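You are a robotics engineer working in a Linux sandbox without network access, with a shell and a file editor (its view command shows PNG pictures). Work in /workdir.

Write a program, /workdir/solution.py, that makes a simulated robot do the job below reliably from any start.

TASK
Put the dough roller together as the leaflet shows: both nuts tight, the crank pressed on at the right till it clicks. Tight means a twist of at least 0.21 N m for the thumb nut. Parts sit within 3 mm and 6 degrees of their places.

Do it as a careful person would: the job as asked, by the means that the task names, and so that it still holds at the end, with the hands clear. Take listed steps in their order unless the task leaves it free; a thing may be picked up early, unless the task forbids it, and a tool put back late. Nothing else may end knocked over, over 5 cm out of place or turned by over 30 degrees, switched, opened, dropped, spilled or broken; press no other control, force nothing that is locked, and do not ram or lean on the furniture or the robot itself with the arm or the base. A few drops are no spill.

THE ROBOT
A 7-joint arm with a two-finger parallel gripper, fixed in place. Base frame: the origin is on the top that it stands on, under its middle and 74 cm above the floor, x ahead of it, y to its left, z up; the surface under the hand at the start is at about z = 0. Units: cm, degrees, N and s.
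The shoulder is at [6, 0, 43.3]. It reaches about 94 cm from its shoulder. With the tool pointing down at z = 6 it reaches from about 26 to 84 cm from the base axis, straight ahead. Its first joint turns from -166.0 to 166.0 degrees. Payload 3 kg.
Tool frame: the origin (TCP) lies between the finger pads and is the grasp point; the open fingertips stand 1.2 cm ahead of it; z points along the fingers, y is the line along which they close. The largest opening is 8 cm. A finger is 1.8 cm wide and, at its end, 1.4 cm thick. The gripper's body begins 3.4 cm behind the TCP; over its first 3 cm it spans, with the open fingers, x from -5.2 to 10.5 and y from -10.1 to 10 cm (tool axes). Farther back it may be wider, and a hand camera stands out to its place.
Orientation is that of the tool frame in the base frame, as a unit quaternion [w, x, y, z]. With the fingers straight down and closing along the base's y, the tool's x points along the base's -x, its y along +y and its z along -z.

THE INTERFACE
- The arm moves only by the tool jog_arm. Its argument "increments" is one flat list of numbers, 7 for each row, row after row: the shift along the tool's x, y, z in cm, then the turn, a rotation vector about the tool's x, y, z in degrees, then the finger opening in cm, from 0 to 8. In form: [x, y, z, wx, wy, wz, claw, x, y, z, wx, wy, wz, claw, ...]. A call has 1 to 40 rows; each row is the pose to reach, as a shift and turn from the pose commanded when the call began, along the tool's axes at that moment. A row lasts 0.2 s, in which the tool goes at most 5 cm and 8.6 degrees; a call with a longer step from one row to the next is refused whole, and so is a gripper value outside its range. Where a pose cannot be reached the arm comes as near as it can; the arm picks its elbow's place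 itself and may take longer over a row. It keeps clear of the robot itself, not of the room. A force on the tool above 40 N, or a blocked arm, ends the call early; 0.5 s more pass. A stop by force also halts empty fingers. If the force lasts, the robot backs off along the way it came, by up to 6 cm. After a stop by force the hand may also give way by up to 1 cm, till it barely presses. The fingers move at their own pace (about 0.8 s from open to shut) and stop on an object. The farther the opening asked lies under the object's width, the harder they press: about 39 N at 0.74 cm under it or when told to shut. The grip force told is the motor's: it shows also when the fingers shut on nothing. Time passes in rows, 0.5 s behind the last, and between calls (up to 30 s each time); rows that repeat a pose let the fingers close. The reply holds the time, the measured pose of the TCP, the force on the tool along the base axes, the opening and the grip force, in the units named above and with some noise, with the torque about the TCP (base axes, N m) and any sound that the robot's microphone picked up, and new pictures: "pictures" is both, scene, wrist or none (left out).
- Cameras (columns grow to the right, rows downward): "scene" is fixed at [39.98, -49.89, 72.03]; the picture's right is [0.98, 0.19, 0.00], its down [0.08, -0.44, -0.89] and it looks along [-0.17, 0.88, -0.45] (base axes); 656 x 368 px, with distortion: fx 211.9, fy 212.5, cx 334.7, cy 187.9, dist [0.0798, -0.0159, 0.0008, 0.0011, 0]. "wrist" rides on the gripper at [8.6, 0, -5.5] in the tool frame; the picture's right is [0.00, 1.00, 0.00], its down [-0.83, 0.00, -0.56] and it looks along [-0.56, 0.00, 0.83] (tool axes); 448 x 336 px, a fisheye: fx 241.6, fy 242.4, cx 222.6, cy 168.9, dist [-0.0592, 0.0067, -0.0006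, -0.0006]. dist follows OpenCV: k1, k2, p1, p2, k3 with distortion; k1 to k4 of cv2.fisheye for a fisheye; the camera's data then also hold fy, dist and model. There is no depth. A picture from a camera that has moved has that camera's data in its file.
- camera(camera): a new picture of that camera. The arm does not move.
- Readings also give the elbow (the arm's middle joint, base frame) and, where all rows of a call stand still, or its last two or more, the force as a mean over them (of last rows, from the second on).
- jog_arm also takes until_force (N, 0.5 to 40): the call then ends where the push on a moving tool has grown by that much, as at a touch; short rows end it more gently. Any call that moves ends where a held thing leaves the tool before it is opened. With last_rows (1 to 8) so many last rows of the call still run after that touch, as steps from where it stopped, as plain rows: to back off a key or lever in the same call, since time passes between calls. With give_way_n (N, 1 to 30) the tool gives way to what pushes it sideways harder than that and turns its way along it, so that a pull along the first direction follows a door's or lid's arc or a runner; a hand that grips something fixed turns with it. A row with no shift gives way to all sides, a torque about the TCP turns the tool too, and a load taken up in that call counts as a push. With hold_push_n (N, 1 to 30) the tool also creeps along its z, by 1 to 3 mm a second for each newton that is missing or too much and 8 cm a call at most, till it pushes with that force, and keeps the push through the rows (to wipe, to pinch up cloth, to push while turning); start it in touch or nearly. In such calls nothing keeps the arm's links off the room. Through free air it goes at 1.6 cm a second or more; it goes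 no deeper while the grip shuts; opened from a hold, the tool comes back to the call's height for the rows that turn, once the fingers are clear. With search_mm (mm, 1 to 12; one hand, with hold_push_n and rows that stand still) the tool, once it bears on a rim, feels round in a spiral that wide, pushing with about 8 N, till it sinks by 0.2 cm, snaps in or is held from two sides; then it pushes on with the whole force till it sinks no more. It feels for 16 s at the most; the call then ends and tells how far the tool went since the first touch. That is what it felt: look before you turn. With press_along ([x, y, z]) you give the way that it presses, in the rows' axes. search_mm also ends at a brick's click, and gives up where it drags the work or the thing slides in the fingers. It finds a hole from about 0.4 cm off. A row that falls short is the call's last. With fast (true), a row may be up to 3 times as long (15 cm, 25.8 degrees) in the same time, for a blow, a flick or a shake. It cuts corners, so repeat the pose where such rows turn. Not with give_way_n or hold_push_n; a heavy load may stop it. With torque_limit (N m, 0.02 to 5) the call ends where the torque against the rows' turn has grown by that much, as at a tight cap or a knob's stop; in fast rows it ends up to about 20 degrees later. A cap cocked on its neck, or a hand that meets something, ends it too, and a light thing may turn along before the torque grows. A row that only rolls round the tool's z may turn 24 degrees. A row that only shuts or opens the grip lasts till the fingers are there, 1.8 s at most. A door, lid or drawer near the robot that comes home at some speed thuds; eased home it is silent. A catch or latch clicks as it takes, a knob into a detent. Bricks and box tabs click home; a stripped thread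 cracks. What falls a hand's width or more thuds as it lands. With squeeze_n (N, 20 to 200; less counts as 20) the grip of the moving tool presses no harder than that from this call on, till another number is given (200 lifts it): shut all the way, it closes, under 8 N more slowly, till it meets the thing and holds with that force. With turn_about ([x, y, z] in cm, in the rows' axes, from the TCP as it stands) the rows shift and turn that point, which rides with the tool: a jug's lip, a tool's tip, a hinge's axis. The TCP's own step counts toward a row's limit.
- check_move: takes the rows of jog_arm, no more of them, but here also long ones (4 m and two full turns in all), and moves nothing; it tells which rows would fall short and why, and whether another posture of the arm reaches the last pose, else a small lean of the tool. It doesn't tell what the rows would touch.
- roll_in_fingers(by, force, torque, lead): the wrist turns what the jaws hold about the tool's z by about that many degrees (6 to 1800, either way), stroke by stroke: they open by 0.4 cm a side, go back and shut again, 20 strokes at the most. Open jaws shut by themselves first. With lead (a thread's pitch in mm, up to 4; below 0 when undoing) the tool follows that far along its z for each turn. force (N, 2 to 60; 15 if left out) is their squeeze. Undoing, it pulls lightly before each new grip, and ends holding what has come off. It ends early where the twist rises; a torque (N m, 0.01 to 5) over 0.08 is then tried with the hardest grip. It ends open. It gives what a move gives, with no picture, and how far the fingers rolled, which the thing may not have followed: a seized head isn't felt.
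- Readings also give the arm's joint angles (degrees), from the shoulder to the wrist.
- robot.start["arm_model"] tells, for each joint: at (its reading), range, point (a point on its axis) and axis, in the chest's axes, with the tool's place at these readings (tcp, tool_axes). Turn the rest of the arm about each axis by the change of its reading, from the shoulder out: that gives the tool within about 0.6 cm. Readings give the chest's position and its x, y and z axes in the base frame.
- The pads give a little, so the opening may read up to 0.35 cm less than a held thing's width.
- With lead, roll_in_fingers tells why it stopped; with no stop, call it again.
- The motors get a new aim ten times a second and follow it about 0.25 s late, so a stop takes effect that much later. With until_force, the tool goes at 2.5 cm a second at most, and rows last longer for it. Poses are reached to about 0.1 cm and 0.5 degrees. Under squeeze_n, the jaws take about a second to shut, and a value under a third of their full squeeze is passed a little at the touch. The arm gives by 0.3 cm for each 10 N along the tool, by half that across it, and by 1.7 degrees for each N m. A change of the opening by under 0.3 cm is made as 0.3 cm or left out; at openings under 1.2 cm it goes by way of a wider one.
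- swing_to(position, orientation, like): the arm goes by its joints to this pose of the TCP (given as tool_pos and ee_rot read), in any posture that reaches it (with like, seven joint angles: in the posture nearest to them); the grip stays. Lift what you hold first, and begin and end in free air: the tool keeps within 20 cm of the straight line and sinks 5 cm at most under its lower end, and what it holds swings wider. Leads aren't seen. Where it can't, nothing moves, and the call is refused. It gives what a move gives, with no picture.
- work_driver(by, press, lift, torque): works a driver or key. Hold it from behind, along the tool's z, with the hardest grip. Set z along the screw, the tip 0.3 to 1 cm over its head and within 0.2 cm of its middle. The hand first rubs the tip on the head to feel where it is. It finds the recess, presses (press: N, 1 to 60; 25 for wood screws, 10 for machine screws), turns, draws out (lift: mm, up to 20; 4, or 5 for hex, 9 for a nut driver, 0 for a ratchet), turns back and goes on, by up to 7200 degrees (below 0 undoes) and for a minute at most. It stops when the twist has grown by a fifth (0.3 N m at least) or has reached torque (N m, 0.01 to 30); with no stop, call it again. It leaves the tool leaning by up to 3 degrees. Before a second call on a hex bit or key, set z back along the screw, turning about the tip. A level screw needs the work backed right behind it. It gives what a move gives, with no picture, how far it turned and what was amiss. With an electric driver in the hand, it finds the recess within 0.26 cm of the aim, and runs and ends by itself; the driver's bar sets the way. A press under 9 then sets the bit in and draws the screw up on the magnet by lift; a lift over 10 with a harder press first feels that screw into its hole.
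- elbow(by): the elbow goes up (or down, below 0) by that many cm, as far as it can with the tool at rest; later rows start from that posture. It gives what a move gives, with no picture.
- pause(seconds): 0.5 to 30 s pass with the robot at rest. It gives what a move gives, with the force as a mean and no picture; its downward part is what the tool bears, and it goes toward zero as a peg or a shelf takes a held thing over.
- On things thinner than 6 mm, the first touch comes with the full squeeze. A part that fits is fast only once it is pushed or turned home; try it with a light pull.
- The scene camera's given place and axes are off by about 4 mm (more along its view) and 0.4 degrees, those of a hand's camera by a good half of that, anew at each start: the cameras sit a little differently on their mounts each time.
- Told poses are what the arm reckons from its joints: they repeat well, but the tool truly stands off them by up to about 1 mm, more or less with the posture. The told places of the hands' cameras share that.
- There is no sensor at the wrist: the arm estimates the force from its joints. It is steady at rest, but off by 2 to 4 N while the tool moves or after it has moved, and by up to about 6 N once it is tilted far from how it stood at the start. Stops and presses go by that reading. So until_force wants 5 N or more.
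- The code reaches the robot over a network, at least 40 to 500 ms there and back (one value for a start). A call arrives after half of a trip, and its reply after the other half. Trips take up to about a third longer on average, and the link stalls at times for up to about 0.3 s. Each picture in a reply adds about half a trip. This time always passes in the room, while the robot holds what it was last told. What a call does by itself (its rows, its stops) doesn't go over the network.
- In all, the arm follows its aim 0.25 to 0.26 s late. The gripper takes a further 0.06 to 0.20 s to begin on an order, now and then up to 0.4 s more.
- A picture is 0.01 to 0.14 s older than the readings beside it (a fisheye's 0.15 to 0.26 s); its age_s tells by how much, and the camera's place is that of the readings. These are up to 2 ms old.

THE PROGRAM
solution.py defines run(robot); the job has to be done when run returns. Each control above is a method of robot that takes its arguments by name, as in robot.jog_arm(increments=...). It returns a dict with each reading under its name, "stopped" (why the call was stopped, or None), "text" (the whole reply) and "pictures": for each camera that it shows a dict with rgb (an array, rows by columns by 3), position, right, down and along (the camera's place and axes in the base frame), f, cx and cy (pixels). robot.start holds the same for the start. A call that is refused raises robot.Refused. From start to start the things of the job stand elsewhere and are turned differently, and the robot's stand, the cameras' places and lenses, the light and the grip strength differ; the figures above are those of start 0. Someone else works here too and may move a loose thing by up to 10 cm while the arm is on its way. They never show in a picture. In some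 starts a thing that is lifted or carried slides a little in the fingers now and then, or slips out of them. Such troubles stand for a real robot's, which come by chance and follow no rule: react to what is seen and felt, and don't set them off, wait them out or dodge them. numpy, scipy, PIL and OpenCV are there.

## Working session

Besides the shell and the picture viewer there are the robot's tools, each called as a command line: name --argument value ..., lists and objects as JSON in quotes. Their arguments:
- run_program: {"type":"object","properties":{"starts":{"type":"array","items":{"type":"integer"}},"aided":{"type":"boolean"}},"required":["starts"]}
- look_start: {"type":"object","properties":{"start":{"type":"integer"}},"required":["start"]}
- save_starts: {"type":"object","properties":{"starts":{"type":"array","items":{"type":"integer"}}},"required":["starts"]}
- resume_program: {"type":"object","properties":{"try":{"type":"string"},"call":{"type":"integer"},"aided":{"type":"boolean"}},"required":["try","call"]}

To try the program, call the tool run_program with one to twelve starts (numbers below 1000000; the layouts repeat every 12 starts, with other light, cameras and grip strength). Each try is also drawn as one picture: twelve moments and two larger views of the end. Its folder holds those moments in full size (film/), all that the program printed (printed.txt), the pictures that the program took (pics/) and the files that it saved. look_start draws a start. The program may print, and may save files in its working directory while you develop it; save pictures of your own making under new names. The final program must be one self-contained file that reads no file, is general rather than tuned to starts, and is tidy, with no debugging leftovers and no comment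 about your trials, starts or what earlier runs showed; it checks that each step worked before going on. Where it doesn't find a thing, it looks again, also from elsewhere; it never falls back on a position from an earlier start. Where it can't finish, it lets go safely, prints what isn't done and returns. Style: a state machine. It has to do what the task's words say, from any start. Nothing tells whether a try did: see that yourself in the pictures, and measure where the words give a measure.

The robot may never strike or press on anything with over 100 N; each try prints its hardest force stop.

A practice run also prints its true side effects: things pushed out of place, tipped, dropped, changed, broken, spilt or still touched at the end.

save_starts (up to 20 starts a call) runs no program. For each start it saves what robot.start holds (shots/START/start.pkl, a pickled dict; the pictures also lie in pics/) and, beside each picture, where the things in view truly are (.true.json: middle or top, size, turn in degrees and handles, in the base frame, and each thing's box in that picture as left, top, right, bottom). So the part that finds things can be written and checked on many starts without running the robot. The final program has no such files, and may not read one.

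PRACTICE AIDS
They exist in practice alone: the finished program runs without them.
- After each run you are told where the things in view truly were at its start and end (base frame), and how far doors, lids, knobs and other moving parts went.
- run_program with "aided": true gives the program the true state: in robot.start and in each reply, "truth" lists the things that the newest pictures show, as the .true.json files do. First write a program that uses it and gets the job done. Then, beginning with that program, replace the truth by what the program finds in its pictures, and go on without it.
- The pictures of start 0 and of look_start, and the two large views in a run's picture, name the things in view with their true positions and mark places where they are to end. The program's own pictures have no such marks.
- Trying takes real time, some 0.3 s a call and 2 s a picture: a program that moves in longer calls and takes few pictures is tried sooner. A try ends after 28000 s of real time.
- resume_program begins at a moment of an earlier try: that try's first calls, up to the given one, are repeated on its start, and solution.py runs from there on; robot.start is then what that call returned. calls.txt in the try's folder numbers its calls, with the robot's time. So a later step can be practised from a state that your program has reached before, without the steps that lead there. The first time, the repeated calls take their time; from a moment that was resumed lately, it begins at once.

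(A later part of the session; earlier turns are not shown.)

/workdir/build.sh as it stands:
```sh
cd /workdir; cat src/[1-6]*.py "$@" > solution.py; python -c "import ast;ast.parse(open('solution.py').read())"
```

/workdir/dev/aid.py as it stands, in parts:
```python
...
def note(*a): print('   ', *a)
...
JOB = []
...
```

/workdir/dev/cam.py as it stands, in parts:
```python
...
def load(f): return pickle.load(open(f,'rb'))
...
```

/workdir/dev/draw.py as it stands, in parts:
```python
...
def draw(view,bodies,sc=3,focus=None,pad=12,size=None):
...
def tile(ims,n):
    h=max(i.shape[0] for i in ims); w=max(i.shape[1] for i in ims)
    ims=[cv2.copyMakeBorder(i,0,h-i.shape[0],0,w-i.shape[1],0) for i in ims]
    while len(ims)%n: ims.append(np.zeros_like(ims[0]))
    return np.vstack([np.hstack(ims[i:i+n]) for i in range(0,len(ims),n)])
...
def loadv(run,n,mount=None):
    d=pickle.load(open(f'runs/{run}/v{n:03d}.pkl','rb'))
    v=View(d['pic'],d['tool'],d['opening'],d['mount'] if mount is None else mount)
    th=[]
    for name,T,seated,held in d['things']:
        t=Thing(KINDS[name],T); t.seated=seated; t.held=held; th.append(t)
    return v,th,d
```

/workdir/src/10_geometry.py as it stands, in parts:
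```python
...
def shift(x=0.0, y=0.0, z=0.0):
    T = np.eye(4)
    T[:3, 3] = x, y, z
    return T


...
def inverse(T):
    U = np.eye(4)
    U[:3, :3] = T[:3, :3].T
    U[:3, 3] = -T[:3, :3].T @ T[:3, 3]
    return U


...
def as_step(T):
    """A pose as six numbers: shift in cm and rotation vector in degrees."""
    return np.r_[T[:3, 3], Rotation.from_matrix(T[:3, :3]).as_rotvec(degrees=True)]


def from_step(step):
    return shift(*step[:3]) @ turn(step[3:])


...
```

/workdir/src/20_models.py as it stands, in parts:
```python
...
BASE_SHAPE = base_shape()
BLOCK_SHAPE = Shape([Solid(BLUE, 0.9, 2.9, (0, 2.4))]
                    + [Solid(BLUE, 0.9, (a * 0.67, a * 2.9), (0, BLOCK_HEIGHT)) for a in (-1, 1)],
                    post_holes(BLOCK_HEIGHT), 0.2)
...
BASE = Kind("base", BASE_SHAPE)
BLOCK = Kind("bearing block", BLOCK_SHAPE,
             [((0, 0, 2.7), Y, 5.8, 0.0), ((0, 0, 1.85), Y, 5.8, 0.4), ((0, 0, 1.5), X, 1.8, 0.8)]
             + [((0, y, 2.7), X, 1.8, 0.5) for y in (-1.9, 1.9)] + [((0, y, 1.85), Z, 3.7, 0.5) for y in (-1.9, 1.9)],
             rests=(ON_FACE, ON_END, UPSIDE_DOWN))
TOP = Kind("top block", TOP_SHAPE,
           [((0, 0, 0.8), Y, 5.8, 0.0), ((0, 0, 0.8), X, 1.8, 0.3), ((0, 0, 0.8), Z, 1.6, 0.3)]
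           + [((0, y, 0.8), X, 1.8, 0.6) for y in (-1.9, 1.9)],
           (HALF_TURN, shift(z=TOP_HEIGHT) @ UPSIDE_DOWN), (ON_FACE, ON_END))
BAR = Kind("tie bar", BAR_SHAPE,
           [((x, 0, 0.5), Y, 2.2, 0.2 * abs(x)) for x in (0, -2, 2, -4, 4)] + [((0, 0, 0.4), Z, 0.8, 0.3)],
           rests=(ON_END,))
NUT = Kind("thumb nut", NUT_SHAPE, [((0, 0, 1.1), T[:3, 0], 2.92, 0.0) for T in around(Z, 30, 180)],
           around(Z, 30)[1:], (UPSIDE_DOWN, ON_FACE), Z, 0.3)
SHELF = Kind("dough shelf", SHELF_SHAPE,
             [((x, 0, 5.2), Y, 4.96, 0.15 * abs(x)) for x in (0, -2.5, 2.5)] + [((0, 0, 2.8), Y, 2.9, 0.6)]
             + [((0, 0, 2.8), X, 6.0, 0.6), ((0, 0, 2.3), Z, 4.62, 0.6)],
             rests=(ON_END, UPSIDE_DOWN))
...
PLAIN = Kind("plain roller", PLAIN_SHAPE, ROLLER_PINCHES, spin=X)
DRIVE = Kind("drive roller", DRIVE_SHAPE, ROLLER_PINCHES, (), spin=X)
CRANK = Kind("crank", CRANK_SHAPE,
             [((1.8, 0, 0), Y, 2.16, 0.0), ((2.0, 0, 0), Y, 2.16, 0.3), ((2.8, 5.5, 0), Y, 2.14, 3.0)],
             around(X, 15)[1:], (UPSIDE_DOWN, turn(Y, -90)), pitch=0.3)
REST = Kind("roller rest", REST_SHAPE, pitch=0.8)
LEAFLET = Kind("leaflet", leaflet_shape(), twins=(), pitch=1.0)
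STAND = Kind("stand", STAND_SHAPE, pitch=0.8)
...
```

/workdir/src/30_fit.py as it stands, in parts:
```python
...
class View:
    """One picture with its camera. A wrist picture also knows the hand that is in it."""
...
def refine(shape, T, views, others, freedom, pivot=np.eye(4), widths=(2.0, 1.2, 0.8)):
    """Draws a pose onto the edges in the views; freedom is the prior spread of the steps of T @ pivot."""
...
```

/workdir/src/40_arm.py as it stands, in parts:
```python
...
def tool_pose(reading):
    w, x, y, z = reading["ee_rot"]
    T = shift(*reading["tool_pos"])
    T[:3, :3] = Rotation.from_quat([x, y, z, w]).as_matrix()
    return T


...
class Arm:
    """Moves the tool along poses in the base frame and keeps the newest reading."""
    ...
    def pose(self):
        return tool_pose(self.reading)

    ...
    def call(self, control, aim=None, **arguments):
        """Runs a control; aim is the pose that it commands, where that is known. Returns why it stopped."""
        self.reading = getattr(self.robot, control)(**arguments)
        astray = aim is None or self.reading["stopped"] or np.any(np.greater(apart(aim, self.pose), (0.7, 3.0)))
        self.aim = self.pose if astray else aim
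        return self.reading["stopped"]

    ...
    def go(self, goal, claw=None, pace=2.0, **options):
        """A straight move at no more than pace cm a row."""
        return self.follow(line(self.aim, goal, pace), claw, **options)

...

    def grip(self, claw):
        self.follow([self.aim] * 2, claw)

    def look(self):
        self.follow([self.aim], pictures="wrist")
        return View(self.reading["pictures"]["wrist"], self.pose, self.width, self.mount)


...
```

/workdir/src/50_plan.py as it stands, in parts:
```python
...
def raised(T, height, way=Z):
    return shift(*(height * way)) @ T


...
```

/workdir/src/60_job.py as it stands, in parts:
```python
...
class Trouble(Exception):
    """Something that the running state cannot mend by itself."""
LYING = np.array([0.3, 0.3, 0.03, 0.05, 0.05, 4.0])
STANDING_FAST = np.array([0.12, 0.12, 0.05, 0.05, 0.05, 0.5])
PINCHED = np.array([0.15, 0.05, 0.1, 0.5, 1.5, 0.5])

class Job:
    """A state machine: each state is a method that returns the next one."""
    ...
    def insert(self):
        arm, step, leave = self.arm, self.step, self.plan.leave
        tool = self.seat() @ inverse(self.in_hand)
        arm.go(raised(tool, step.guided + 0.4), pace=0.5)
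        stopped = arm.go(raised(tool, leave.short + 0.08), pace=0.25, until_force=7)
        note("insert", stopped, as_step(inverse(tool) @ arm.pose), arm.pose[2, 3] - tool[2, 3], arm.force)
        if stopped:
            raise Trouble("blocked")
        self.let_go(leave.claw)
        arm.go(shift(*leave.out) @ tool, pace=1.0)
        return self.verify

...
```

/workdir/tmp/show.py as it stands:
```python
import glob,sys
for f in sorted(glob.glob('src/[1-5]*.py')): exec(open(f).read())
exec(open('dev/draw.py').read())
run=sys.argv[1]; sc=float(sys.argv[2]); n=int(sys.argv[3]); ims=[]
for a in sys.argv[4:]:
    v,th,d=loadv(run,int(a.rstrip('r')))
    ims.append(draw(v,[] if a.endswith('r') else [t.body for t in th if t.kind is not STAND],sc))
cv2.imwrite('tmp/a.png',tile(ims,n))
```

View /workdir/tmp/a.png

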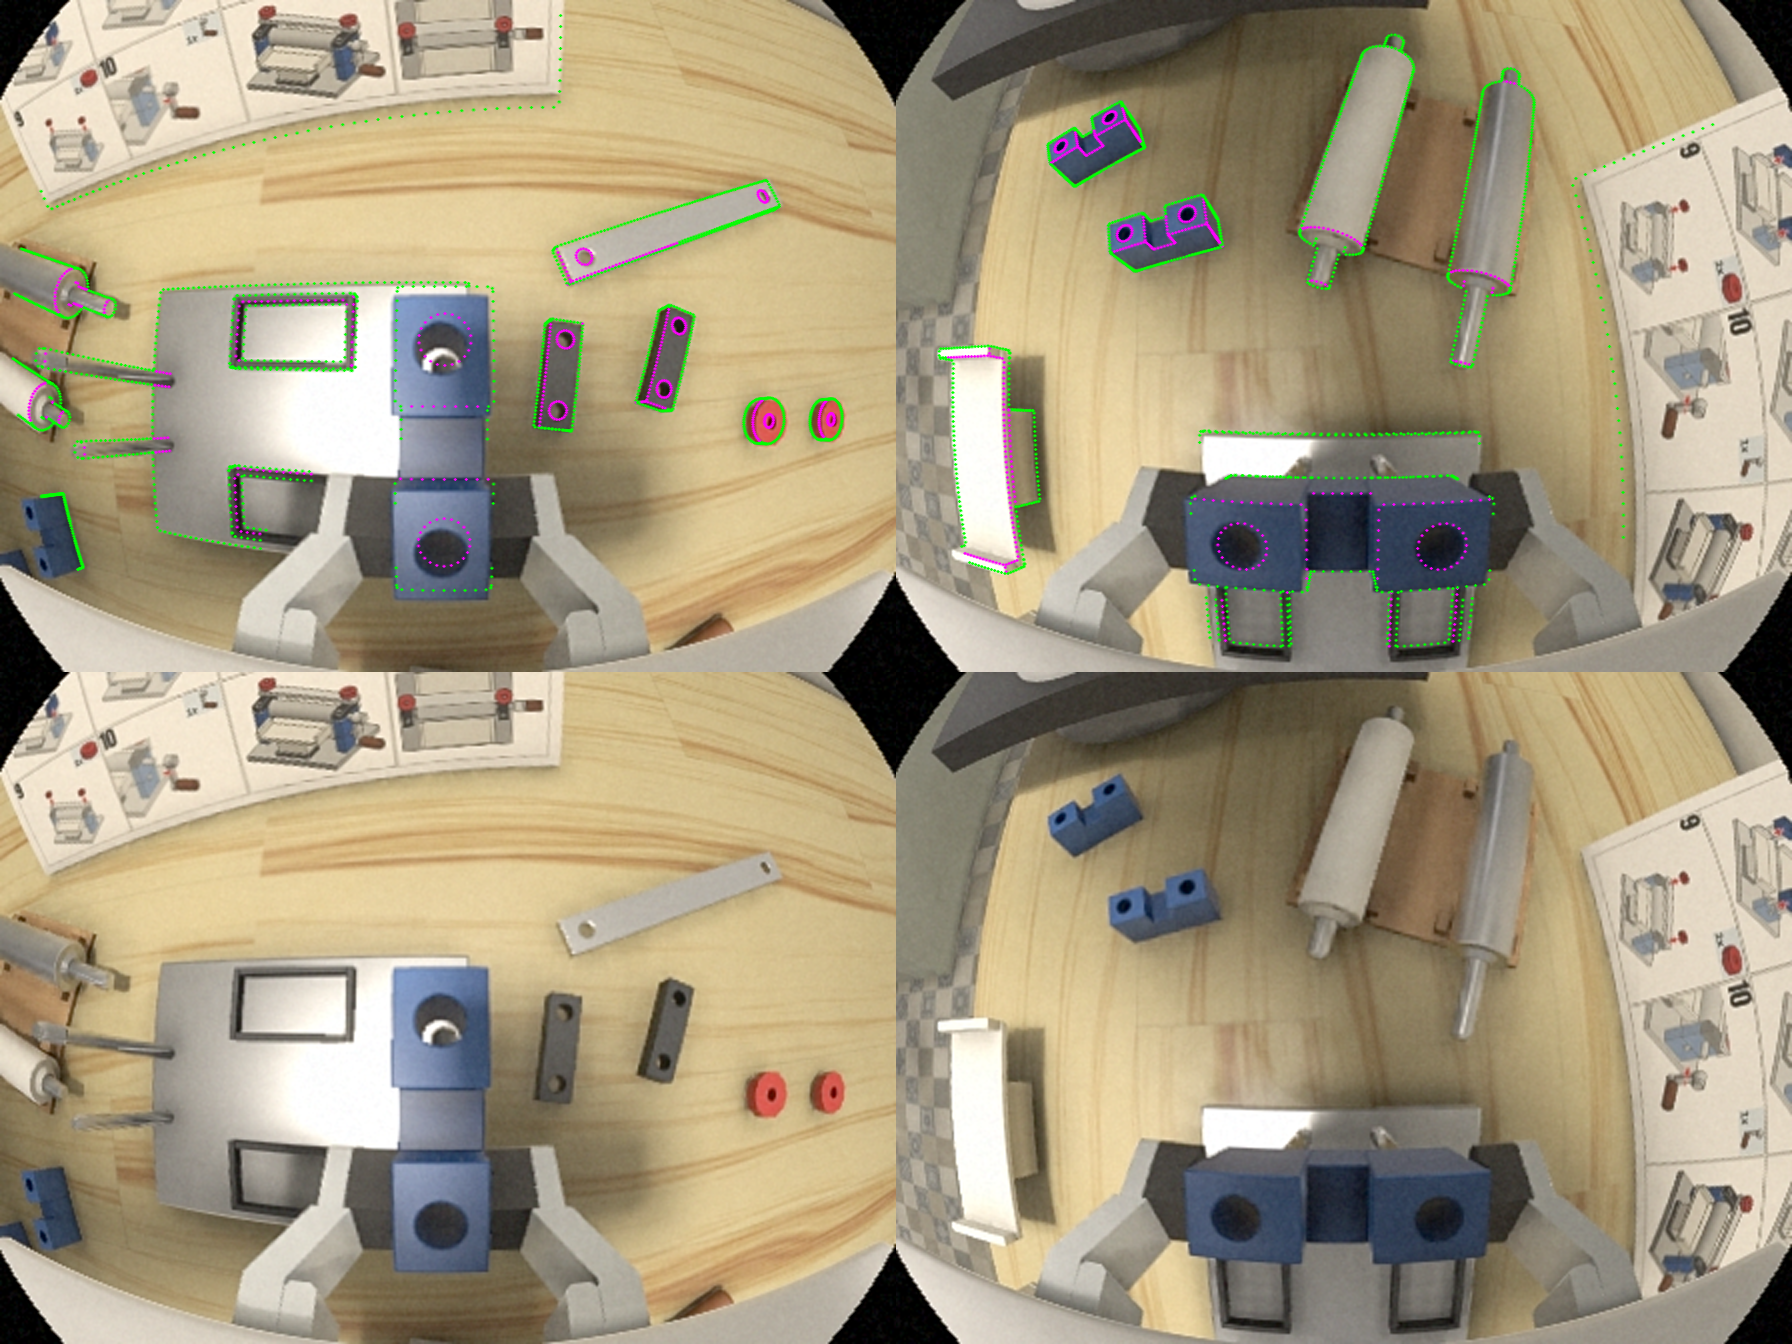

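```bash
cd /workdir && cat > tmp/f.py <<'EOF'
import glob,sys
for f in sorted(glob.glob('src/[1-5]*.py')): exec(open(f).read())
exec(open('dev/draw.py').read())
np.set_printoptions(precision=3,suppress=True,linewidth=170)
ims=[]
for n in (6,9):
  for mount in (None,from_step(np.array([0.045,-0.04,0.147,-0.1,0.24,-0.11]))):
    v,th,d=loadv('010_start0',n,mount)
    b=[t for t in th if t.kind is BASE][0]; h=[t for t in th if t.held][0]
    for fb,fh in (([.12,.12,.05,.05,.05,.5],[.15,.05,.1,.5,1.5,.5]),([.2,.2,.15,.12,.12,.5],[.2,.15,.2,.5,2,.5]),([1,1,1,2,2,2],[1,1,1,3,3,3])):
        B=refine(BASE_SHAPE,b.pose,[v],[t.body for t in th if t is not b],np.array(fb),widths=(3,2,1.2,.8))
        H=refine(h.kind.shape,h.pose,[v],[t.body for t in th if t is not h],np.array(fh),inverse(h.pose)@v.tool,widths=(3,2,1.2,.8))
        print(n,mount is None,'base %.2f'%B.support,as_step(inverse(b.pose)@B.pose),'held %.2f'%H.support,as_step(inverse(h.pose)@H.pose),'rel',(inverse(B.pose)@H.pose)[:3,3])
        if mount is not None and fb[2]==.15: ims.append(draw(v,[(BASE_SHAPE,B.pose),(h.kind.shape,H.pose)],4,focus=0))
cv2.imwrite('tmp/a.png',tile(ims,1))
EOF
python tmp/f.py
```

```text
6 True base 0.84 [-0.015 -0.062  0.039  0.004 -0.003 -0.073] held 0.94 [ 0.034  0.169  0.115 -0.257  0.493  0.394] rel [ 8.103 -0.071 14.083]
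6 True base 0.85 [-0.003 -0.064  0.07   0.019 -0.033 -0.089] held 0.94 [ 0.036  0.174  0.115 -0.161  0.463  0.373] rel [ 8.096 -0.068 14.048]
6 True base 0.85 [ 0.01  -0.066  0.105  0.051 -0.383 -0.131] held 0.94 [-0.02   0.173  0.12  -0.176  1.374  0.394] rel [ 8.224 -0.052 13.968]
6 False base 0.83 [-0.033 -0.013 -0.03   0.003 -0.007 -0.212] held 0.94 [ 0.055  0.131 -0.011 -0.153  0.497  0.321] rel [ 8.101 -0.062 14.025]
6 False base 0.83 [-0.039 -0.011 -0.045  0.013 -0.03  -0.209] held 0.94 [ 0.059  0.135 -0.01  -0.079  0.441  0.295] rel [ 8.109 -0.067 14.038]
6 False base 0.85 [-0.027 -0.011 -0.017  0.036 -0.321 -0.226] held 0.94 [ 0.006  0.131 -0.008 -0.171  1.314  0.294] rel [ 8.221 -0.054 13.971]
9 True base 0.79 [ 0.212  0.075  0.039 -0.001 -0.003  0.455] held 0.87 [-0.026 -0.096  0.107 -0.085 -0.061 -0.045] rel [-8.334 -0.081 14.073]
9 True base 0.81 [ 0.212  0.076  0.09  -0.009 -0.014  0.463] held 0.87 [-0.026 -0.1    0.11  -0.119 -0.066 -0.051] rel [-8.332 -0.086 14.027]
9 True base 0.76 [ 0.257  0.071  0.078  0.372 -1.595  0.39 ] held 0.86 [-0.026 -0.111  0.112 -0.331 -0.078 -0.095] rel [-7.986 -0.01  14.267]
9 False base 0.80 [ 0.155  0.017 -0.037  0.001  0.002  0.333] held 0.87 [-0.069 -0.121 -0.016 -0.085 -0.077 -0.138] rel [-8.321 -0.064 14.025]
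9 False base 0.80 [ 0.163  0.016 -0.082  0.008 -0.001  0.308] held 0.87 [-0.069 -0.125 -0.018 -0.126 -0.079 -0.136] rel [-8.328 -0.07  14.069]
9 False base 0.81 [ 0.19   0.012 -0.15   0.972 -1.157  0.5  ] held 0.87 [-0.068 -0.137 -0.018 -0.349 -0.087 -0.191] rel [-8.068  0.189 14.302]
```

View /workdir/tmp/a.png

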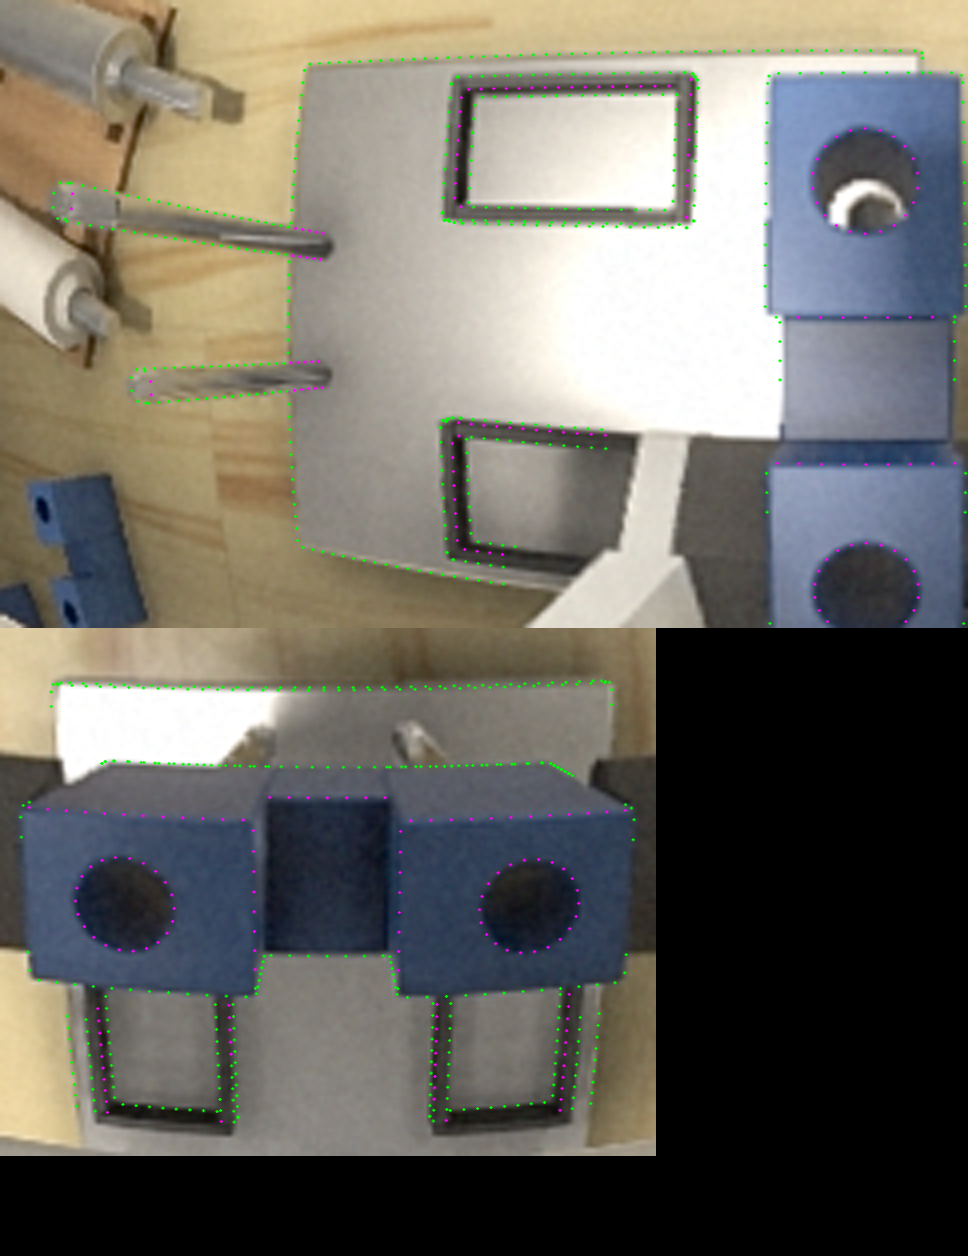

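```bash
cd /workdir && tail -8 runs/010_start0/calls.txt | cut -c1-250; head -5 runs/010_start0/calls.txt | cut -c1-200
cat > dev/x1.py <<'EOF'
def run(robot):
    np.set_printoptions(precision=2, suppress=True, linewidth=200)
    print(robot.start.keys())
    import os; print(os.getcwd(), os.path.exists('/workdir/runs/010_start0/v009.pkl'))
    T=tool_pose(robot.start); down=(T[:3,:3].T@-Z).tolist()
    print(robot.start['text'])
    r=robot.jog_arm(increments=[0,0,0,0,0,0,0]*10,hold_push_n=10,search_mm=3,press_along=down)
    print(r['text']); print(tool_pose(r)[:3,3]-T[:3,3])
EOF
sh build.sh dev/x1.py
```

```text
37 84.6 s jog_arm
38 86.1 s jog_arm
39 88.3 s jog_arm
40 90.4 s swing_to
41 91.7 s jog_arm
42 92.7 s jog_arm
43 94.0 s jog_arm
44 96.9 s jog_arm
1 0.8 s jog_arm
2 2.5 s swing_to
3 3.4 s jog_arm
4 4.5 s jog_arm
5 7.3 s swing_to
```

resume_program --try "010_start0" --call 44

```text
start 0: the program ran to its end; ended at 107 s after 1 calls; force stops 0; side effects: roller block2 is still touched; picture: runs/011_start0/film.png
truly, at the start (base frame, cm): roller base middle [47.9, 14.9, 6.5], turned -3.0 degrees; bearing block middle [27.1, 5.9, 1.9], turned 10.0 degrees; bearing block middle [19.7, -0.2, 1.9], turned 22.0 degrees; bearing block middle [60.8, 7.8, 1.9], turned 12.0 degrees; bearing block middle [67.8, 9.7, 1.9], turned -18.0 degrees; plain roller middle [22.0, 17.3, 2.3], turned 72.0 degrees; drive roller middle [25.5, 24.8, 2.3], turned -108.0 degrees; dough shelf middle [40.0, -6.1, 3.1], turned 0.0 degrees; top block middle [62.3, 16.7, 0.8], turned -10.0 degrees; dough shelf middle [55.9, -2.5, 3.1], turned -13.0 degrees; top block middle [69.0, 17.3, 0.8], turned -22.0 degrees; tie bar middle [72.3, 25.9, 0.4],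 turned 18.0 degrees; thumb nut middle [83.2, 11.9, 0.8], turned -1.0 degrees; thumb nut middle [76.5, 12.7, 0.8], turned 16.0 degrees; roller crank middle [73.0, -4.5, 1.1], turned 115.0 degrees
truly, at the end (base frame, cm): roller base middle [47.9, 14.9, 6.5], turned -3.0 degrees; bearing block middle [27.1, 5.9, 1.9], turned 10.0 degrees; bearing block middle [19.7, -0.2, 1.9], turned 22.0 degrees; bearing block middle [39.8, 15.3, 5.0], turned -1.0 degrees; bearing block middle [56.0, 14.6, 3.3], turned 177.0 degrees; plain roller middle [22.0, 17.3, 2.3], turned 72.0 degrees; drive roller middle [25.5, 24.8, 2.3], turned -108.0 degrees; dough shelf middle [40.0, -6.1, 3.1], turned 0.0 degrees; top block middle [62.3, 16.7, 0.8], turned -10.0 degrees; dough shelf middle [55.9, -2.5, 3.1], turned -13.0 degrees; top block middle [69.0, 17.3, 0.8], turned -22.0 degrees; tie bar middle [72.3, 25.9, 0.4], turned 18.0 degrees; thumb nut middle [83.2, 11.9, 0.8], turned -1.0 degrees; thumb nut middle [76.5, 12.7, 0.8], turned 16.0 degrees; roller crank middle [73.0, -4.5, 1.1], turned 115.0 degrees; roller rest middle [23.3, 21.2, 0.8], turned -18.0 degrees
dict_keys(['stopped', 'text', 'time', 'tool_pos', 'ee_rot', 'force', 'torque', 'grip_width', 'finger_force', 'joint angles', 'elbow', "joints allow a turn about the tool's z of", 'chest position', 'chest axes', 'stopped in row 10', 'pictures', 'arm_model'])
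/workdir/runs/011_start0 True
time: 96.9
tool_pos: [39.99, 15.27, 13.93]
ee_rot: [-0.366, 0.018, 0.931, 0.008]
force: [0.7, -0.7, 1.4]
torque: [-0.1, -0.01, -0.1]
grip_width: 5.76
finger_force: 38.5
joint angles: [15.5, 27.4, 2.5, 130.8, 14.3, 63.5, 9.1]
elbow: [27.02, 6.22, 67.6]
joints allow a turn about the tool's z of: [140.0, -270.0]
chest position: [0.0, -0.01, 43.3]
chest axes: [[1.0, 0.0, 0.0], [0.0, 1.0, 0.0], [0.0, 0.0, 1.0]]
stopped in row 10: the force on the tool changed by as much as was asked; the commanded pose now lies on the row's line, as far along as the tool got
time: 106.4
tool_pos: [39.92, 15.3, 5.92]
ee_rot: [-0.37, 0.012, 0.929, -0.001]
force: [0.9, -1.1, 1.3]
mean force: [0.33, -0.93, 1.92]
torque: [-0.1, -0.06, -0.2]
grip_width: 5.76
finger_force: 38.9
joint angles: [15.9, 40.2, 2.7, 125.7, 13.7, 56.6, 8.1]
elbow: [31.5, 7.7, 62.12]
joints allow a turn about the tool's z of: [140.0, -270.0]
the tool went since the first touch: [-0.12, 0.06, -8.0]
chest position: [0.0, -0.01, 43.3]
chest axes: [[1.0, 0.0, 0.0], [0.0, 1.0, 0.0], [0.0, 0.0, 1.0]]
[-0.07  0.03 -8.01]
```

```bash
cd /workdir && cat > dev/x1.py <<'EOF'
import pickle
def run(robot):
    np.set_printoptions(precision=3, suppress=True, linewidth=200)
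    d=pickle.load(open('/workdir/runs/010_start0/v009.pkl','rb'))
    B=[T for n,T,_,_ in d['things'] if n=='base'][0]; H=[T for n,T,_,h in d['things'] if h][0]
    inh=inverse(d['tool'])@H
    A=Arm(robot); A.claw=0; A.mount=from_step(np.array([0.045,-0.04,0.147,-0.1,0.24,-0.11]))
    def show(tag,v):
        f=refine(BASE_SHAPE,B,[v],[(BLOCK_SHAPE,v.tool@inh)],np.array([.2,.2,.1,.05,.05,.5]),widths=(3,2,1.2,.8))
        print(tag,as_step(inverse(d['tool'])@v.tool),'%.2f %.0f'%(f.support,f.seen),as_step(inverse(B)@f.pose))
    def cam():
        A.call('pause',A.aim,seconds=.5); return View(robot.camera(camera='wrist')['pictures']['wrist'],A.pose,A.width,A.mount)
    show('jog',A.look()); show('cam',cam()); show('jog',A.look()); show('cam',cam())
    for dx,dy in ((4,0),(8,0),(4,4),(-3,0),(0,0)):
        A.go(shift(dx,dy,0)@d['tool']); show('jog',A.look()); show('cam',cam())
EOF
sh build.sh dev/x1.py
```

```text
(no output)
```

resume_program --try "010_start0" --call 41

```text
start 0: the program ran to its end; ended at 119 s after 26 calls; force stops 0; side effects: roller block2 is still touched; picture: runs/012_start0/film.png
truly, at the start (base frame, cm): roller base middle [47.9, 14.9, 6.5], turned -3.0 degrees; bearing block middle [27.1, 5.9, 1.9], turned 10.0 degrees; bearing block middle [19.7, -0.2, 1.9], turned 22.0 degrees; bearing block middle [60.8, 7.8, 1.9], turned 12.0 degrees; bearing block middle [67.8, 9.7, 1.9], turned -18.0 degrees; plain roller middle [22.0, 17.3, 2.3], turned 72.0 degrees; drive roller middle [25.5, 24.8, 2.3], turned -108.0 degrees; dough shelf middle [40.0, -6.1, 3.1], turned 0.0 degrees; top block middle [62.3, 16.7, 0.8], turned -10.0 degrees; dough shelf middle [55.9, -2.5, 3.1], turned -13.0 degrees; top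 block middle [69.0, 17.3, 0.8], turned -22.0 degrees; tie bar middle [72.3, 25.9, 0.4], turned 18.0 degrees; thumb nut middle [83.2, 11.9, 0.8], turned -1.0 degrees; thumb nut middle [76.5, 12.7, 0.8], turned 16.0 degrees; roller crank middle [73.0, -4.5, 1.1], turned 115.0 degrees
truly, at the end (base frame, cm): roller base middle [47.9, 14.9, 6.5], turned -3.0 degrees; bearing block middle [27.1, 5.9, 1.9], turned 10.0 degrees; bearing block middle [19.7, -0.2, 1.9], turned 22.0 degrees; bearing block middle [39.7, 15.1, 15.8], turned -3.0 degrees; bearing block middle [56.0, 14.6, 3.3], turned 177.0 degrees; plain roller middle [22.0, 17.3, 2.3], turned 72.0 degrees; drive roller middle [25.5, 24.8, 2.3], turned -108.0 degrees; dough shelf middle [40.0, -6.1, 3.1], turned 0.0 degrees; top block middle [62.3, 16.7, 0.8], turned -10.0 degrees; dough shelf middle [55.9, -2.5, 3.1], turned -13.0 degrees; top block middle [69.0, 17.3, 0.8], turned -22.0 degrees; tie bar middle [72.3, 25.9, 0.4], turned 18.0 degrees; thumb nut middle [83.2, 11.9, 0.8], turned -1.0 degrees; thumb nut middle [76.5, 12.7, 0.8], turned 16.0 degrees; roller crank middle [73.0, -4.5, 1.1], turned 115.0 degrees; roller rest middle [23.3, 21.2, 0.8], turned -18.0 degrees
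jog [ 0.028 -0.001 -0.001  0.     0.     0.   ] 0.82 226 [ 0.146  0.015 -0.052  0.001 -0.001  0.403]
cam [ 0.02  -0.03  -0.009  0.     0.     0.   ] 0.86 225 [ 0.145  0.014 -0.044  0.002 -0.001  0.446]
jog [ 0.02  -0.03  -0.009  0.     0.     0.   ] 0.86 224 [ 0.135  0.01  -0.038  0.002 -0.     0.507]
cam [ 0.02  -0.03  -0.009  0.     0.     0.   ] 0.83 226 [ 0.158  0.019 -0.053  0.001 -0.001  0.225]
jog [-2.904  0.173 -2.745  0.     0.     0.   ] 0.77 185 [ 0.081  0.041 -0.219  0.002 -0.026 -0.112]
cam [-2.911  0.174 -2.752  0.     0.     0.   ] 0.86 166 [ 0.097  0.04  -0.157  0.002 -0.029 -0.131]
jog [-5.828  0.335 -5.441  0.     0.     0.   ] 0.75 386 [ 0.083  0.021 -0.198 -0.003 -0.029 -0.1  ]
cam [-5.828  0.335 -5.441  0.     0.     0.   ] 0.74 387 [ 0.084  0.016 -0.184  0.002 -0.032 -0.117]
jog [-2.811  4.158 -2.563  0.     0.     0.   ] 0.78 150 [ 0.108  0.014 -0.224  0.003 -0.03  -0.249]
cam [-2.804  4.158 -2.57   0.     0.     0.   ] 0.80 150 [ 0.108  0.013 -0.227  0.004 -0.031 -0.246]
jog [ 2.228 -0.187  2.061  0.     0.     0.   ] 0.90 153 [ 0.103  0.035  0.015 -0.005 -0.004 -0.211]
cam [ 2.22  -0.186  2.054  0.     0.     0.   ] 0.91 157 [ 0.097  0.037  0.019 -0.005 -0.004 -0.165]
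jog [-0.001 -0.071  0.026  0.     0.     0.   ] 0.83 226 [ 0.15   0.027 -0.086  0.002 -0.001  0.427]
cam [-0.001 -0.071  0.026  0.     0.     0.   ] 0.82 225 [ 0.134  0.022 -0.061  0.002 -0.001  0.532]
```

```bash
cd /workdir && python - <<'EOF'
s=open('src/60_job.py').read()
s=s.replace('''        stopped = arm.go(raised(tool, leave.short + 0.08), pace=0.25, until_force=7)
        note("insert", stopped, as_step(inverse(tool) @ arm.pose), arm.pose[2, 3] - tool[2, 3], arm.force)
        if stopped:
            raise Trouble("blocked")
''','''        for _ in range(4):
            left = arm.aim[2, 3] - tool[2, 3] - leave.short
            stopped = arm.go(raised(arm.aim, 0.08 - left), pace=0.25, until_force=8)
            left = arm.pose[2, 3] - tool[2, 3] - leave.short
            note("insert", bool(stopped), arm.pose[:3, 3] - tool[:3, 3], arm.force)
            if left < 0.25:
                break
            arm.feel(-Z, 10, 4)
            note("felt", arm.reading["stopped"], arm.pose[:3, 3] - tool[:3, 3], arm.force, arm.reading.get("the tool went since the first touch"))
        else:
            raise Trouble("blocked")
''')
s=s.replace("STANDING_FAST = np.array([0.12, 0.12, 0.05, 0.05, 0.05, 0.5])","STANDING_FAST = np.array([0.12, 0.12, 0.1, 0.08, 0.08, 0.4])")
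s=s.replace("PINCHED = np.array([0.15, 0.05, 0.1, 0.5, 1.5, 0.5])","PINCHED = np.array([0.2, 0.12, 0.15, 0.4, 1.0, 0.5])")
open('src/60_job.py','w').write(s)
s=open('src/40_arm.py').read()
s=s.replace('''    def grip(self, claw):''','''    def feel(self, way, push, width):
        """Pushes along a way, feels round for the hole where it meets a rim, and goes on till it sinks no more."""
        return self.call("jog_arm", increments=([0.0] * 6 + [self.claw]) * 10, hold_push_n=push, search_mm=width,
                         press_along=(way @ self.aim[:3, :3]).tolist())

    def grip(self, claw):''')
open('src/40_arm.py','w').write(s)
s=open('dev/aid.py').read()
s=s[:s.index('def run(robot):')]+'''KINDS = {k.name: k for k in (BASE, BLOCK, PLAIN, DRIVE, SHELF, TOP, BAR, NUT, CRANK, REST, LEAFLET, STAND)}
class P(pickle.Pickler):
    def persistent_id(self, o):
        if isinstance(o, Kind): return o.name
        if o is ROBOT[0]: return 'robot'
        if isinstance(o, type) and o.__name__ in globals() and globals()[o.__name__] is o and o.__module__.startswith('<'): return 'class ' + o.__name__
class U(pickle.Unpickler):
    def persistent_load(self, n): return ROBOT[0] if n == 'robot' else globals()[n[6:]] if n.startswith('class ') else KINDS[n]
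ROBOT = []
RESUME = None
def run(robot):
    import glob, os
    ROBOT.append(robot)
    if robot.start['time'] > 0:
        start = os.getcwd().split('_')[-1]
        f = sorted(glob.glob('/workdir/runs/*_%s/s_%.1f_*.pkl' % (start, robot.start['time'])), key=os.path.getmtime)
        f = [x for x in f if os.path.dirname(x) == os.path.dirname(f[-1])][0]
        print('resuming', f)
        job = U(open(f, 'rb')).load(); state = getattr(job, RESUME or f.split('_', 3)[-1][:-4].split('-')[1])
    else:
        job = Job(robot); state = job.survey
    JOB.append(job)
    n = 0
    while state:
        n += 1
        P(open('s_%.1f_%03d-%s.pkl' % (job.arm.reading['time'], n, state.__name__), 'wb')).dump(job)
        state = job.advance(state) if hasattr(job, 'advance') else state()
'''
open('dev/aid.py','w').write(s)
EOF
sed -i 's/for dx,dy,z,tilt,yaw in (.*/for dx,dy,z,tilt,yaw in ((0,0,28,20,0),(6,-6,22,0,70),(4,-3,22,0,-80),(8,-2,22,-15,170),(3,0,20,43,0)):/' dev/aid2.py
sh build.sh dev/aid.py dev/aid2.py
```

```text
(no output)
```

run_program --starts '[0]' --aided true

```text
start 0: the program ran to its end; ended at 460 s after 229 calls; force stops 0; side effects: roller nut1 is still touched; picture: runs/013_start0/film.png
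truly, at the start (base frame, cm): roller base middle [47.9, 14.9, 6.5], turned -3.0 degrees; bearing block middle [27.1, 5.9, 1.9], turned 10.0 degrees; bearing block middle [19.7, -0.2, 1.9], turned 22.0 degrees; bearing block middle [60.8, 7.8, 1.9], turned 12.0 degrees; bearing block middle [67.8, 9.7, 1.9], turned -18.0 degrees; plain roller middle [22.0, 17.3, 2.3], turned 72.0 degrees; drive roller middle [25.5, 24.8, 2.3], turned -108.0 degrees; dough shelf middle [40.0, -6.1, 3.1], turned 0.0 degrees; top block middle [62.3, 16.7, 0.8], turned -10.0 degrees; dough shelf middle [55.9, -2.5, 3.1], turned -13.0 degrees; top block middle [69.0, 17.3, 0.8], turned -22.0 degrees; tie bar middle [72.3, 25.9, 0.4], turned 18.0 degrees; thumb nut middle [83.2, 11.9, 0.8], turned -1.0 degrees; thumb nut middle [76.5, 12.7, 0.8], turned 16.0 degrees; roller crank middle [73.0, -4.5, 1.1], turned 115.0 degrees
truly, at the end (base frame, cm): roller base middle [47.9, 14.9, 6.5], turned -3.0 degrees; bearing block middle [56.0, 14.6, 6.9], turned -3.0 degrees; bearing block middle [39.7, 15.3, 6.9], turned -3.0 degrees; bearing block middle [39.8, 15.3, 3.2], turned -3.0 degrees; bearing block middle [56.0, 14.5, 3.2], turned 177.0 degrees; plain roller middle [47.9, 14.9, 4.4], turned -93.0 degrees; drive roller middle [48.8, 14.8, 8.1], turned 88.0 degrees; dough shelf middle [47.7, 10.2, 4.5], turned -3.0 degrees; top block middle [39.8, 15.4, 9.6], turned -3.0 degrees; dough shelf middle [48.2, 19.6, 4.5], turned -3.0 degrees; top block middle [56.0, 14.5, 9.6], turned -3.0 degrees; tie bar middle [72.3, 26.0, 0.4], turned 18.0 degrees; thumb nut middle [83.2, 11.9, 0.8], turned -1.0 degrees; thumb nut middle [56.0, 16.4, 14.6], turned -119.0 degrees; roller crank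 middle [73.0, -4.5, 1.1], turned 115.0 degrees; roller leaflet middle [43.2, 43.5, 13.3], turned 4.0 degrees
0.02 0.01 0.04 0.06 0.07 0.09]
    held top block sup 0.92 seen 78 [-0.03 -0.11  0.04  0.01 -0.27  0.11] [0.04 0.02 0.03 0.28 0.49 0.39]
    insert True [0.04 0.04 4.31] [-0.6 -0.5  0.7]
    felt stopped in row 10: it sank and bears again, or is held from two sides; the commanded pose is now the measured one [ 0.33 -0.02  0.09] [-1.1 -0.8  0.2] [0.24, -0.1, -4.2]
    insert False [ 0.33 -0.04  0.09] [-1.2 -0.8  0.3]
    look 32 t=374
    verify top block sup 0.83 seen 90 [ 0.29  0.01  0.06 -0.18  0.22 -0.38] [0.03 0.02 0.04 0.71 0.65 0.54]
left top block fin r65 w 5.8 [0.15 0.   1.48] lean 12 cam-1 short 0.0 cost 0.5 1.1 0.4
    look 33 t=380
    locate top block sup 0.92 seen 89 [-0.14 -0.05  0.01 -0.    0.   -0.17] [0.02 0.01 0.02 0.05 0.05 0.37]
    width 5.76 5.8 39.1
    look 34 t=393
    base  sup 0.55 seen 74 [ 0.31  0.02  0.08 -0.01  0.03 -0.12] [0.05 0.03 0.04 0.08 0.08 0.24]
    held top block sup 0.92 seen 46 [-0.1  -0.08  0.04 -0.04  0.28  0.05] [0.05 0.03 0.03 0.29 0.56 0.39]
    insert True [0.02 0.01 2.37] [-1.  -1.   0.9]
    felt stopped in row 10: it sank and bears again, or is held from two sides; the commanded pose is now the measured one [-0.1   0.05 -0.03] [-0.3 -2.  -0.6] [-0.14, 0.04, -2.4]
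    insert False [-0.09  0.05  0.05] [ 0.1 -2.3 -1.1]
    look 35 t=408
    verify top block sup 0.83 seen 84 [ 0.02  0.03 -0.03 -0.09 -0.23  0.41] [0.04 0.01 0.03 0.62 0.78 0.65]
tie bar fin r77 w 2.2 [-0.   0.   1.3] lean 0 cam+0 short 0.0 cost 0.4 0.0 0.2
    look 36 t=414
    locate tie bar sup 0.90 seen 186 [ 0.06 -0.09  0.01  0.    0.01  0.32] [0.01 0.01 0.02 0.05 0.05 0.07]
    width 2.14 2.2 39.0
    look 37 t=428
    base  sup 0.87 seen 56 [ 0.   -0.02 -0.24  0.    0.02  0.09] [0.02 0.03 0.05 0.08 0.08 0.19]
    held tie bar sup 0.05 seen 51 [-0.1   0.06  0.03  0.01  0.86  0.07] [0.02 0.03 0.06 0.4  0.39 0.27]
    insert False [-0.02  0.03  0.09] [ 0.1 -0.3  0.9]
    look 38 t=436
    verify tie bar sup 0.13 seen 117 [-0.06 -0.15  0.09  0.11  1.26  0.06] [0.03 0.02 0.08 0.99 0.55 0.13]
right thumb nut fin r78 w 2.92 [-0.   0.   1.3] lean 0 cam+0 short 0.0 cost 0.1 0.0 0.2
    look 39 t=444
    locate thumb nut sup 0.87 seen 57 [-0.01 -0.08  0.01  0.   -0.   -4.  ] [0.02 0.02 0.03 0.05 0.05 4.  ]
    width 2.92 2.92 39.3
    look 40 t=460
    base  sup 0.82 seen 33 [ 0.18  0.06  0.05  0.   -0.01 -0.25] [0.05 0.04 0.07 0.08 0.08 0.23]
    held thumb nut sup 0.95 seen 40 [ 0.11 -0.08  0.17  0.14  0.06  0.  ] [0.06 0.02 0.04 0.38 0.58 0.5 ]
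```

```bash
cd /workdir && grep -v "^    look\|locate\|width" runs/013_start0/printed.txt | cut -c1-175 | sed 's/stopped in row 10: it sank and bears again, or is held from two sides; the commanded pose is now the measured one/sank/' | head -70; python tmp/show.py 013_start0 1.3 3 31 34 37 37r 38 40
```

```text
    mount [ 0.05 -0.04  0.02 -0.1   0.27 -0.18]
    base [ 0.02 -0.05 -0.09  0.01 -0.01  0.24]
    bearing block [-0.14 -0.12 -0.04 -0.    0.    0.7 ]
    bearing block [-0.14 -0.05 -0.    0.    0.    0.84]
    bearing block [ 0.08 -0.18 -0.01  0.   -0.   -0.4 ]
    bearing block [ 0.21 -0.07  0.01 -0.   -0.    0.05]
    top block [ 0.12 -0.03 -0.01  0.   -0.   -0.39]
    top block [ 0.2  -0.02  0.01  0.    0.    0.16]
right lower bearing block fin r69 w 1.8 [0.  1.9 2.7] lean 43 cam+1 short 0.0 cost 1.2 0.3 0.3
    base  sup 0.81 seen 410 [-0.04 -0.03  0.01  0.04 -0.   -0.1 ] [0.02 0.01 0.04 0.07 0.08 0.1 ]
    held bearing block sup 0.95 seen 99 [ 0.03  0.21  0.06  0.15  0.2  -0.06] [0.02 0.01 0.02 0.29 0.62 0.29]
    insert False [0.01 0.06 0.18] [-2.2  0.   5. ]
    verify bearing block sup 0.83 seen 62 [-0.04 -0.04  0.02  0.29  0.    0.3 ] [0.05 0.06 0.15 0.86 0.77 0.45]
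left lower bearing block fin r61 w 5.8 [0.  0.  2.7] lean 43 cam+1 short 0.0 cost 0.7 0.2 0.3
    base  sup 0.85 seen 218 [ 0.19  0.03  0.08  0.   -0.01  0.36] [0.01 0.01 0.04 0.08 0.08 0.14]
    held bearing block sup 0.87 seen 147 [-0.04 -0.07  0.13 -0.13  0.01 -0.06] [0.02 0.01 0.01 0.23 0.18 0.32]
    insert True [-0.02 -0.    9.91] [-0.2 -0.4 -0.2]
    felt None [-0.05  0.02  1.96] [ 1.  -1.   1.8] None
    insert False [-0.07  0.02  0.14] [-1.8 -2.   4.7]
    verify bearing block sup 0.77 seen 67 [-0.04 -0.01  0.08  0.1  -0.45  0.15] [0.02 0.05 0.14 0.86 0.5  0.51]
plain roller fin r28 w 3.5 [-1.2  0.   0. ] lean 12 cam-1 short 0.0 cost 0.4 1.9 0.2
    base  sup 0.68 seen 322 [-0.12 -0.02  0.08 -0.02  0.14 -0.32] [0.01 0.01 0.01 0.04 0.05 0.05]
    held plain roller sup 0.69 seen 134 [ 0.04  0.12 -0.06 -0.01  1.91  0.11] [0.01 0.01 0.01 0.39 0.14 0.12]
    insert False [0.07 0.04 0.13] [ 0.6 -1.2  0. ]
    verify plain roller sup 0.75 seen 163 [-0.01 -0.02  0.02 -0.    0.53 -0.04] [0.01 0.01 0.01 1.   0.14 0.07]
rear shelf fin r56 w 4.96 [0.  0.  5.2] lean 0 cam+0 short 0.75 cost 0.0 0.0 2.6
    base  sup 0.74 seen 245 [-0.   -0.1  -0.08 -0.04 -0.05 -0.17] [0.01 0.01 0.02 0.07 0.05 0.07]
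    held dough shelf sup 0.81 seen 114 [-0.07 -0.09  0.08  0.17  0.24 -0.12] [0.01 0.01 0.02 0.26 0.18 0.1 ]
    insert False [0.03 0.05 1.  ] [-1.2 -0.4  5.2]
    felt sank [0.02 0.41 0.21] [ 0.4 -0.1  0.5] [0.03, 0.38, -0.77
    insert False [0.04 0.4  0.84] [ 1.  -0.5 -2.7]
    verify dough shelf sup 0.87 seen 162 [ 0.01  0.11  0.11  0.37 -0.03  0.06] [0.02 0.03 0.01 0.34 0.12 0.09]
front shelf fin r40 w 4.96 [0.  0.  5.2] lean 0 cam+0 short 0.75 cost 0.0 0.3 2.6
    base  sup 0.79 seen 136 [-0.07  0.22 -0.06  0.06 -0.12 -0.06] [0.01 0.01 0.03 0.07 0.06 0.08]
    held dough shelf sup 0.73 seen 116 [ 0.01 -0.07  0.04 -0.26 -0.35 -0.  ] [0.01 0.01 0.02 0.28 0.2  0.1 ]
    insert False [ 0.03 -0.02  0.81] [-0.3 -0.7 -0.1]
    verify dough shelf sup 0.77 seen 163 [-0.   -0.12  0.18 -0.03 -0.13  0.23] [0.02 0.03 0.01 0.35 0.13 0.1 ]
right upper bearing block fin r28 w 5.8 [0.  0.  2.7] lean 43 cam+1 short 0.0 cost 0.7 0.0 0.5
    base  sup 0.66 seen 104 [ 0.02 -0.11 -0.05 -0.    0.    0.33] [0.05 0.02 0.06 0.08 0.08 0.16]
    held bearing block sup 0.86 seen 130 [-0.02 -0.08  0.11 -0.02 -0.25  0.03] [0.02 0.01 0.01 0.23 0.19 0.32]
    insert False [0.03 0.02 0.23] [-1.3 -2.2  3.8]
    verify bearing block sup 0.78 seen 67 [ 0.04  0.01  0.18 -0.21  0.48  0.38] [0.03 0.05 0.1  0.84 0.53 0.44]
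left upper bearing block fin r20 w 5.8 [0.  0.  2.7] lean 47 cam+1 short 0.0 cost 0.8 0.9 0.4
    base  sup 0.86 seen 83 [ 0.18  0.    0.   -0.   -0.    0.4 ] [0.02 0.12 0.1  0.08 0.08 0.19]
    held bearing block sup 0.86 seen 107 [-0.03 -0.08  0.05 -0.02 -0.14 -0.2 ] [0.03 0.01 0.02 0.24 0.21 0.36]
    insert True [-0.05  0.03  6.32] [-0.1 -0.8  2.1]
    felt sank [-0.11  0.02  0.25] [1.2 0.5 1. ] [-0.08, 0.0, -6.07
    insert True [-0.13  0.02  0.25] [ 0.6 -0.1  1.7]
    felt sank [-0.18  0.15  0.25] [-0.1 -2.   2.1] [-0.04, 0.13, 0
    insert True [-0.15  0.14  0.25] [ 0.  -1.9  1.8]
    felt sank [-0.11  0.03  0.24] [1.2 0.5 0.4] [-0.01, -0.13, 0.0
    insert False [-0.09  0.03  0.23] [ 0.5 -0.1  3.8]
    verify bearing block sup 0.88 seen 60 [ 0.02  0.    0.07  0.13 -1.61 -0.58] [0.02 0.05 0.11 0.85 0.43 0.4 ]
drive roller fin r36 w 3.5 [2.4 0.  0. ] lean 12 cam-1 short 0.0 cost 0.6 0.0 0.1
    base  sup 0.53 seen 199 [-0.15 -0.02  0.04  0.02  0.07 -0.32] [0.01 0.01 0.02 0.05 0.06 0.09]
    held drive roller sup 0.46 seen 122 [ 0.23 -0.07 -0.18 -0.02 -3.68 -0.21] [0.01 0.01 0.01 0.39 0.12 0.12]
    insert False [0.02 0.01 0.16] [ 0.8 -1.3 -2.4]
    verify drive roller sup 0.61 seen 149 [ 0.09 -0.02  0.16  0.   -0.15  0.04] [0.04 0.01 0.02 1.   0.15 0.06]
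right top block fin r71 w 5.8 [-0.   0.   1.3] lean 0 cam+0 short 0.0 cost 0.2 0.0 0.5
    base  sup 0.73 seen 192 [-0.37  0.02  0.07 -0.05 -0.01 -0.12] [0.02 0.01 0.04 0.06 0.07 0.09]
    held top block sup 0.92 seen 78 [-0.03 -0.11  0.04  0.01 -0.27  0.11] [0.04 0.02 0.03 0.28 0.49 0.39]
    insert True [0.04 0.04 4.31] [-0.6 -0.5  0.7]
    felt sank [ 0.33 -0.02  0.09] [-1.1 -0.8  0.2] [0.24, -0.1, -4
    insert False [ 0.33 -0.04  0.09] [-1.2 -0.8  0.3]
    verify top block sup 0.83 seen 90 [ 0.29  0.01  0.06 -0.18  0.22 -0.38] [0.03 0.02 0.04 0.71 0.65 0.54]
left top block fin r65 w 5.8 [0.15 0.   1.48] lean 12 cam-1 short 0.0 cost 0.5 1.1 0.4
    base  sup 0.55 seen 74 [ 0.31  0.02  0.08 -0.01  0.03 -0.12] [0.05 0.03 0.04 0.08 0.08 0.24]
    held top block sup 0.92 seen 46 [-0.1  -0.08  0.04 -0.04  0.28  0.05] [0.05 0.03 0.03 0.29 0.56 0.39]
    insert True [0.02 0.01 2.37] [-1.  -1.   0.9]
    felt sank [-0.1   0.05 -0.03] [-0.3 -2.  -0.6] [-0.14, 0.04, -
```

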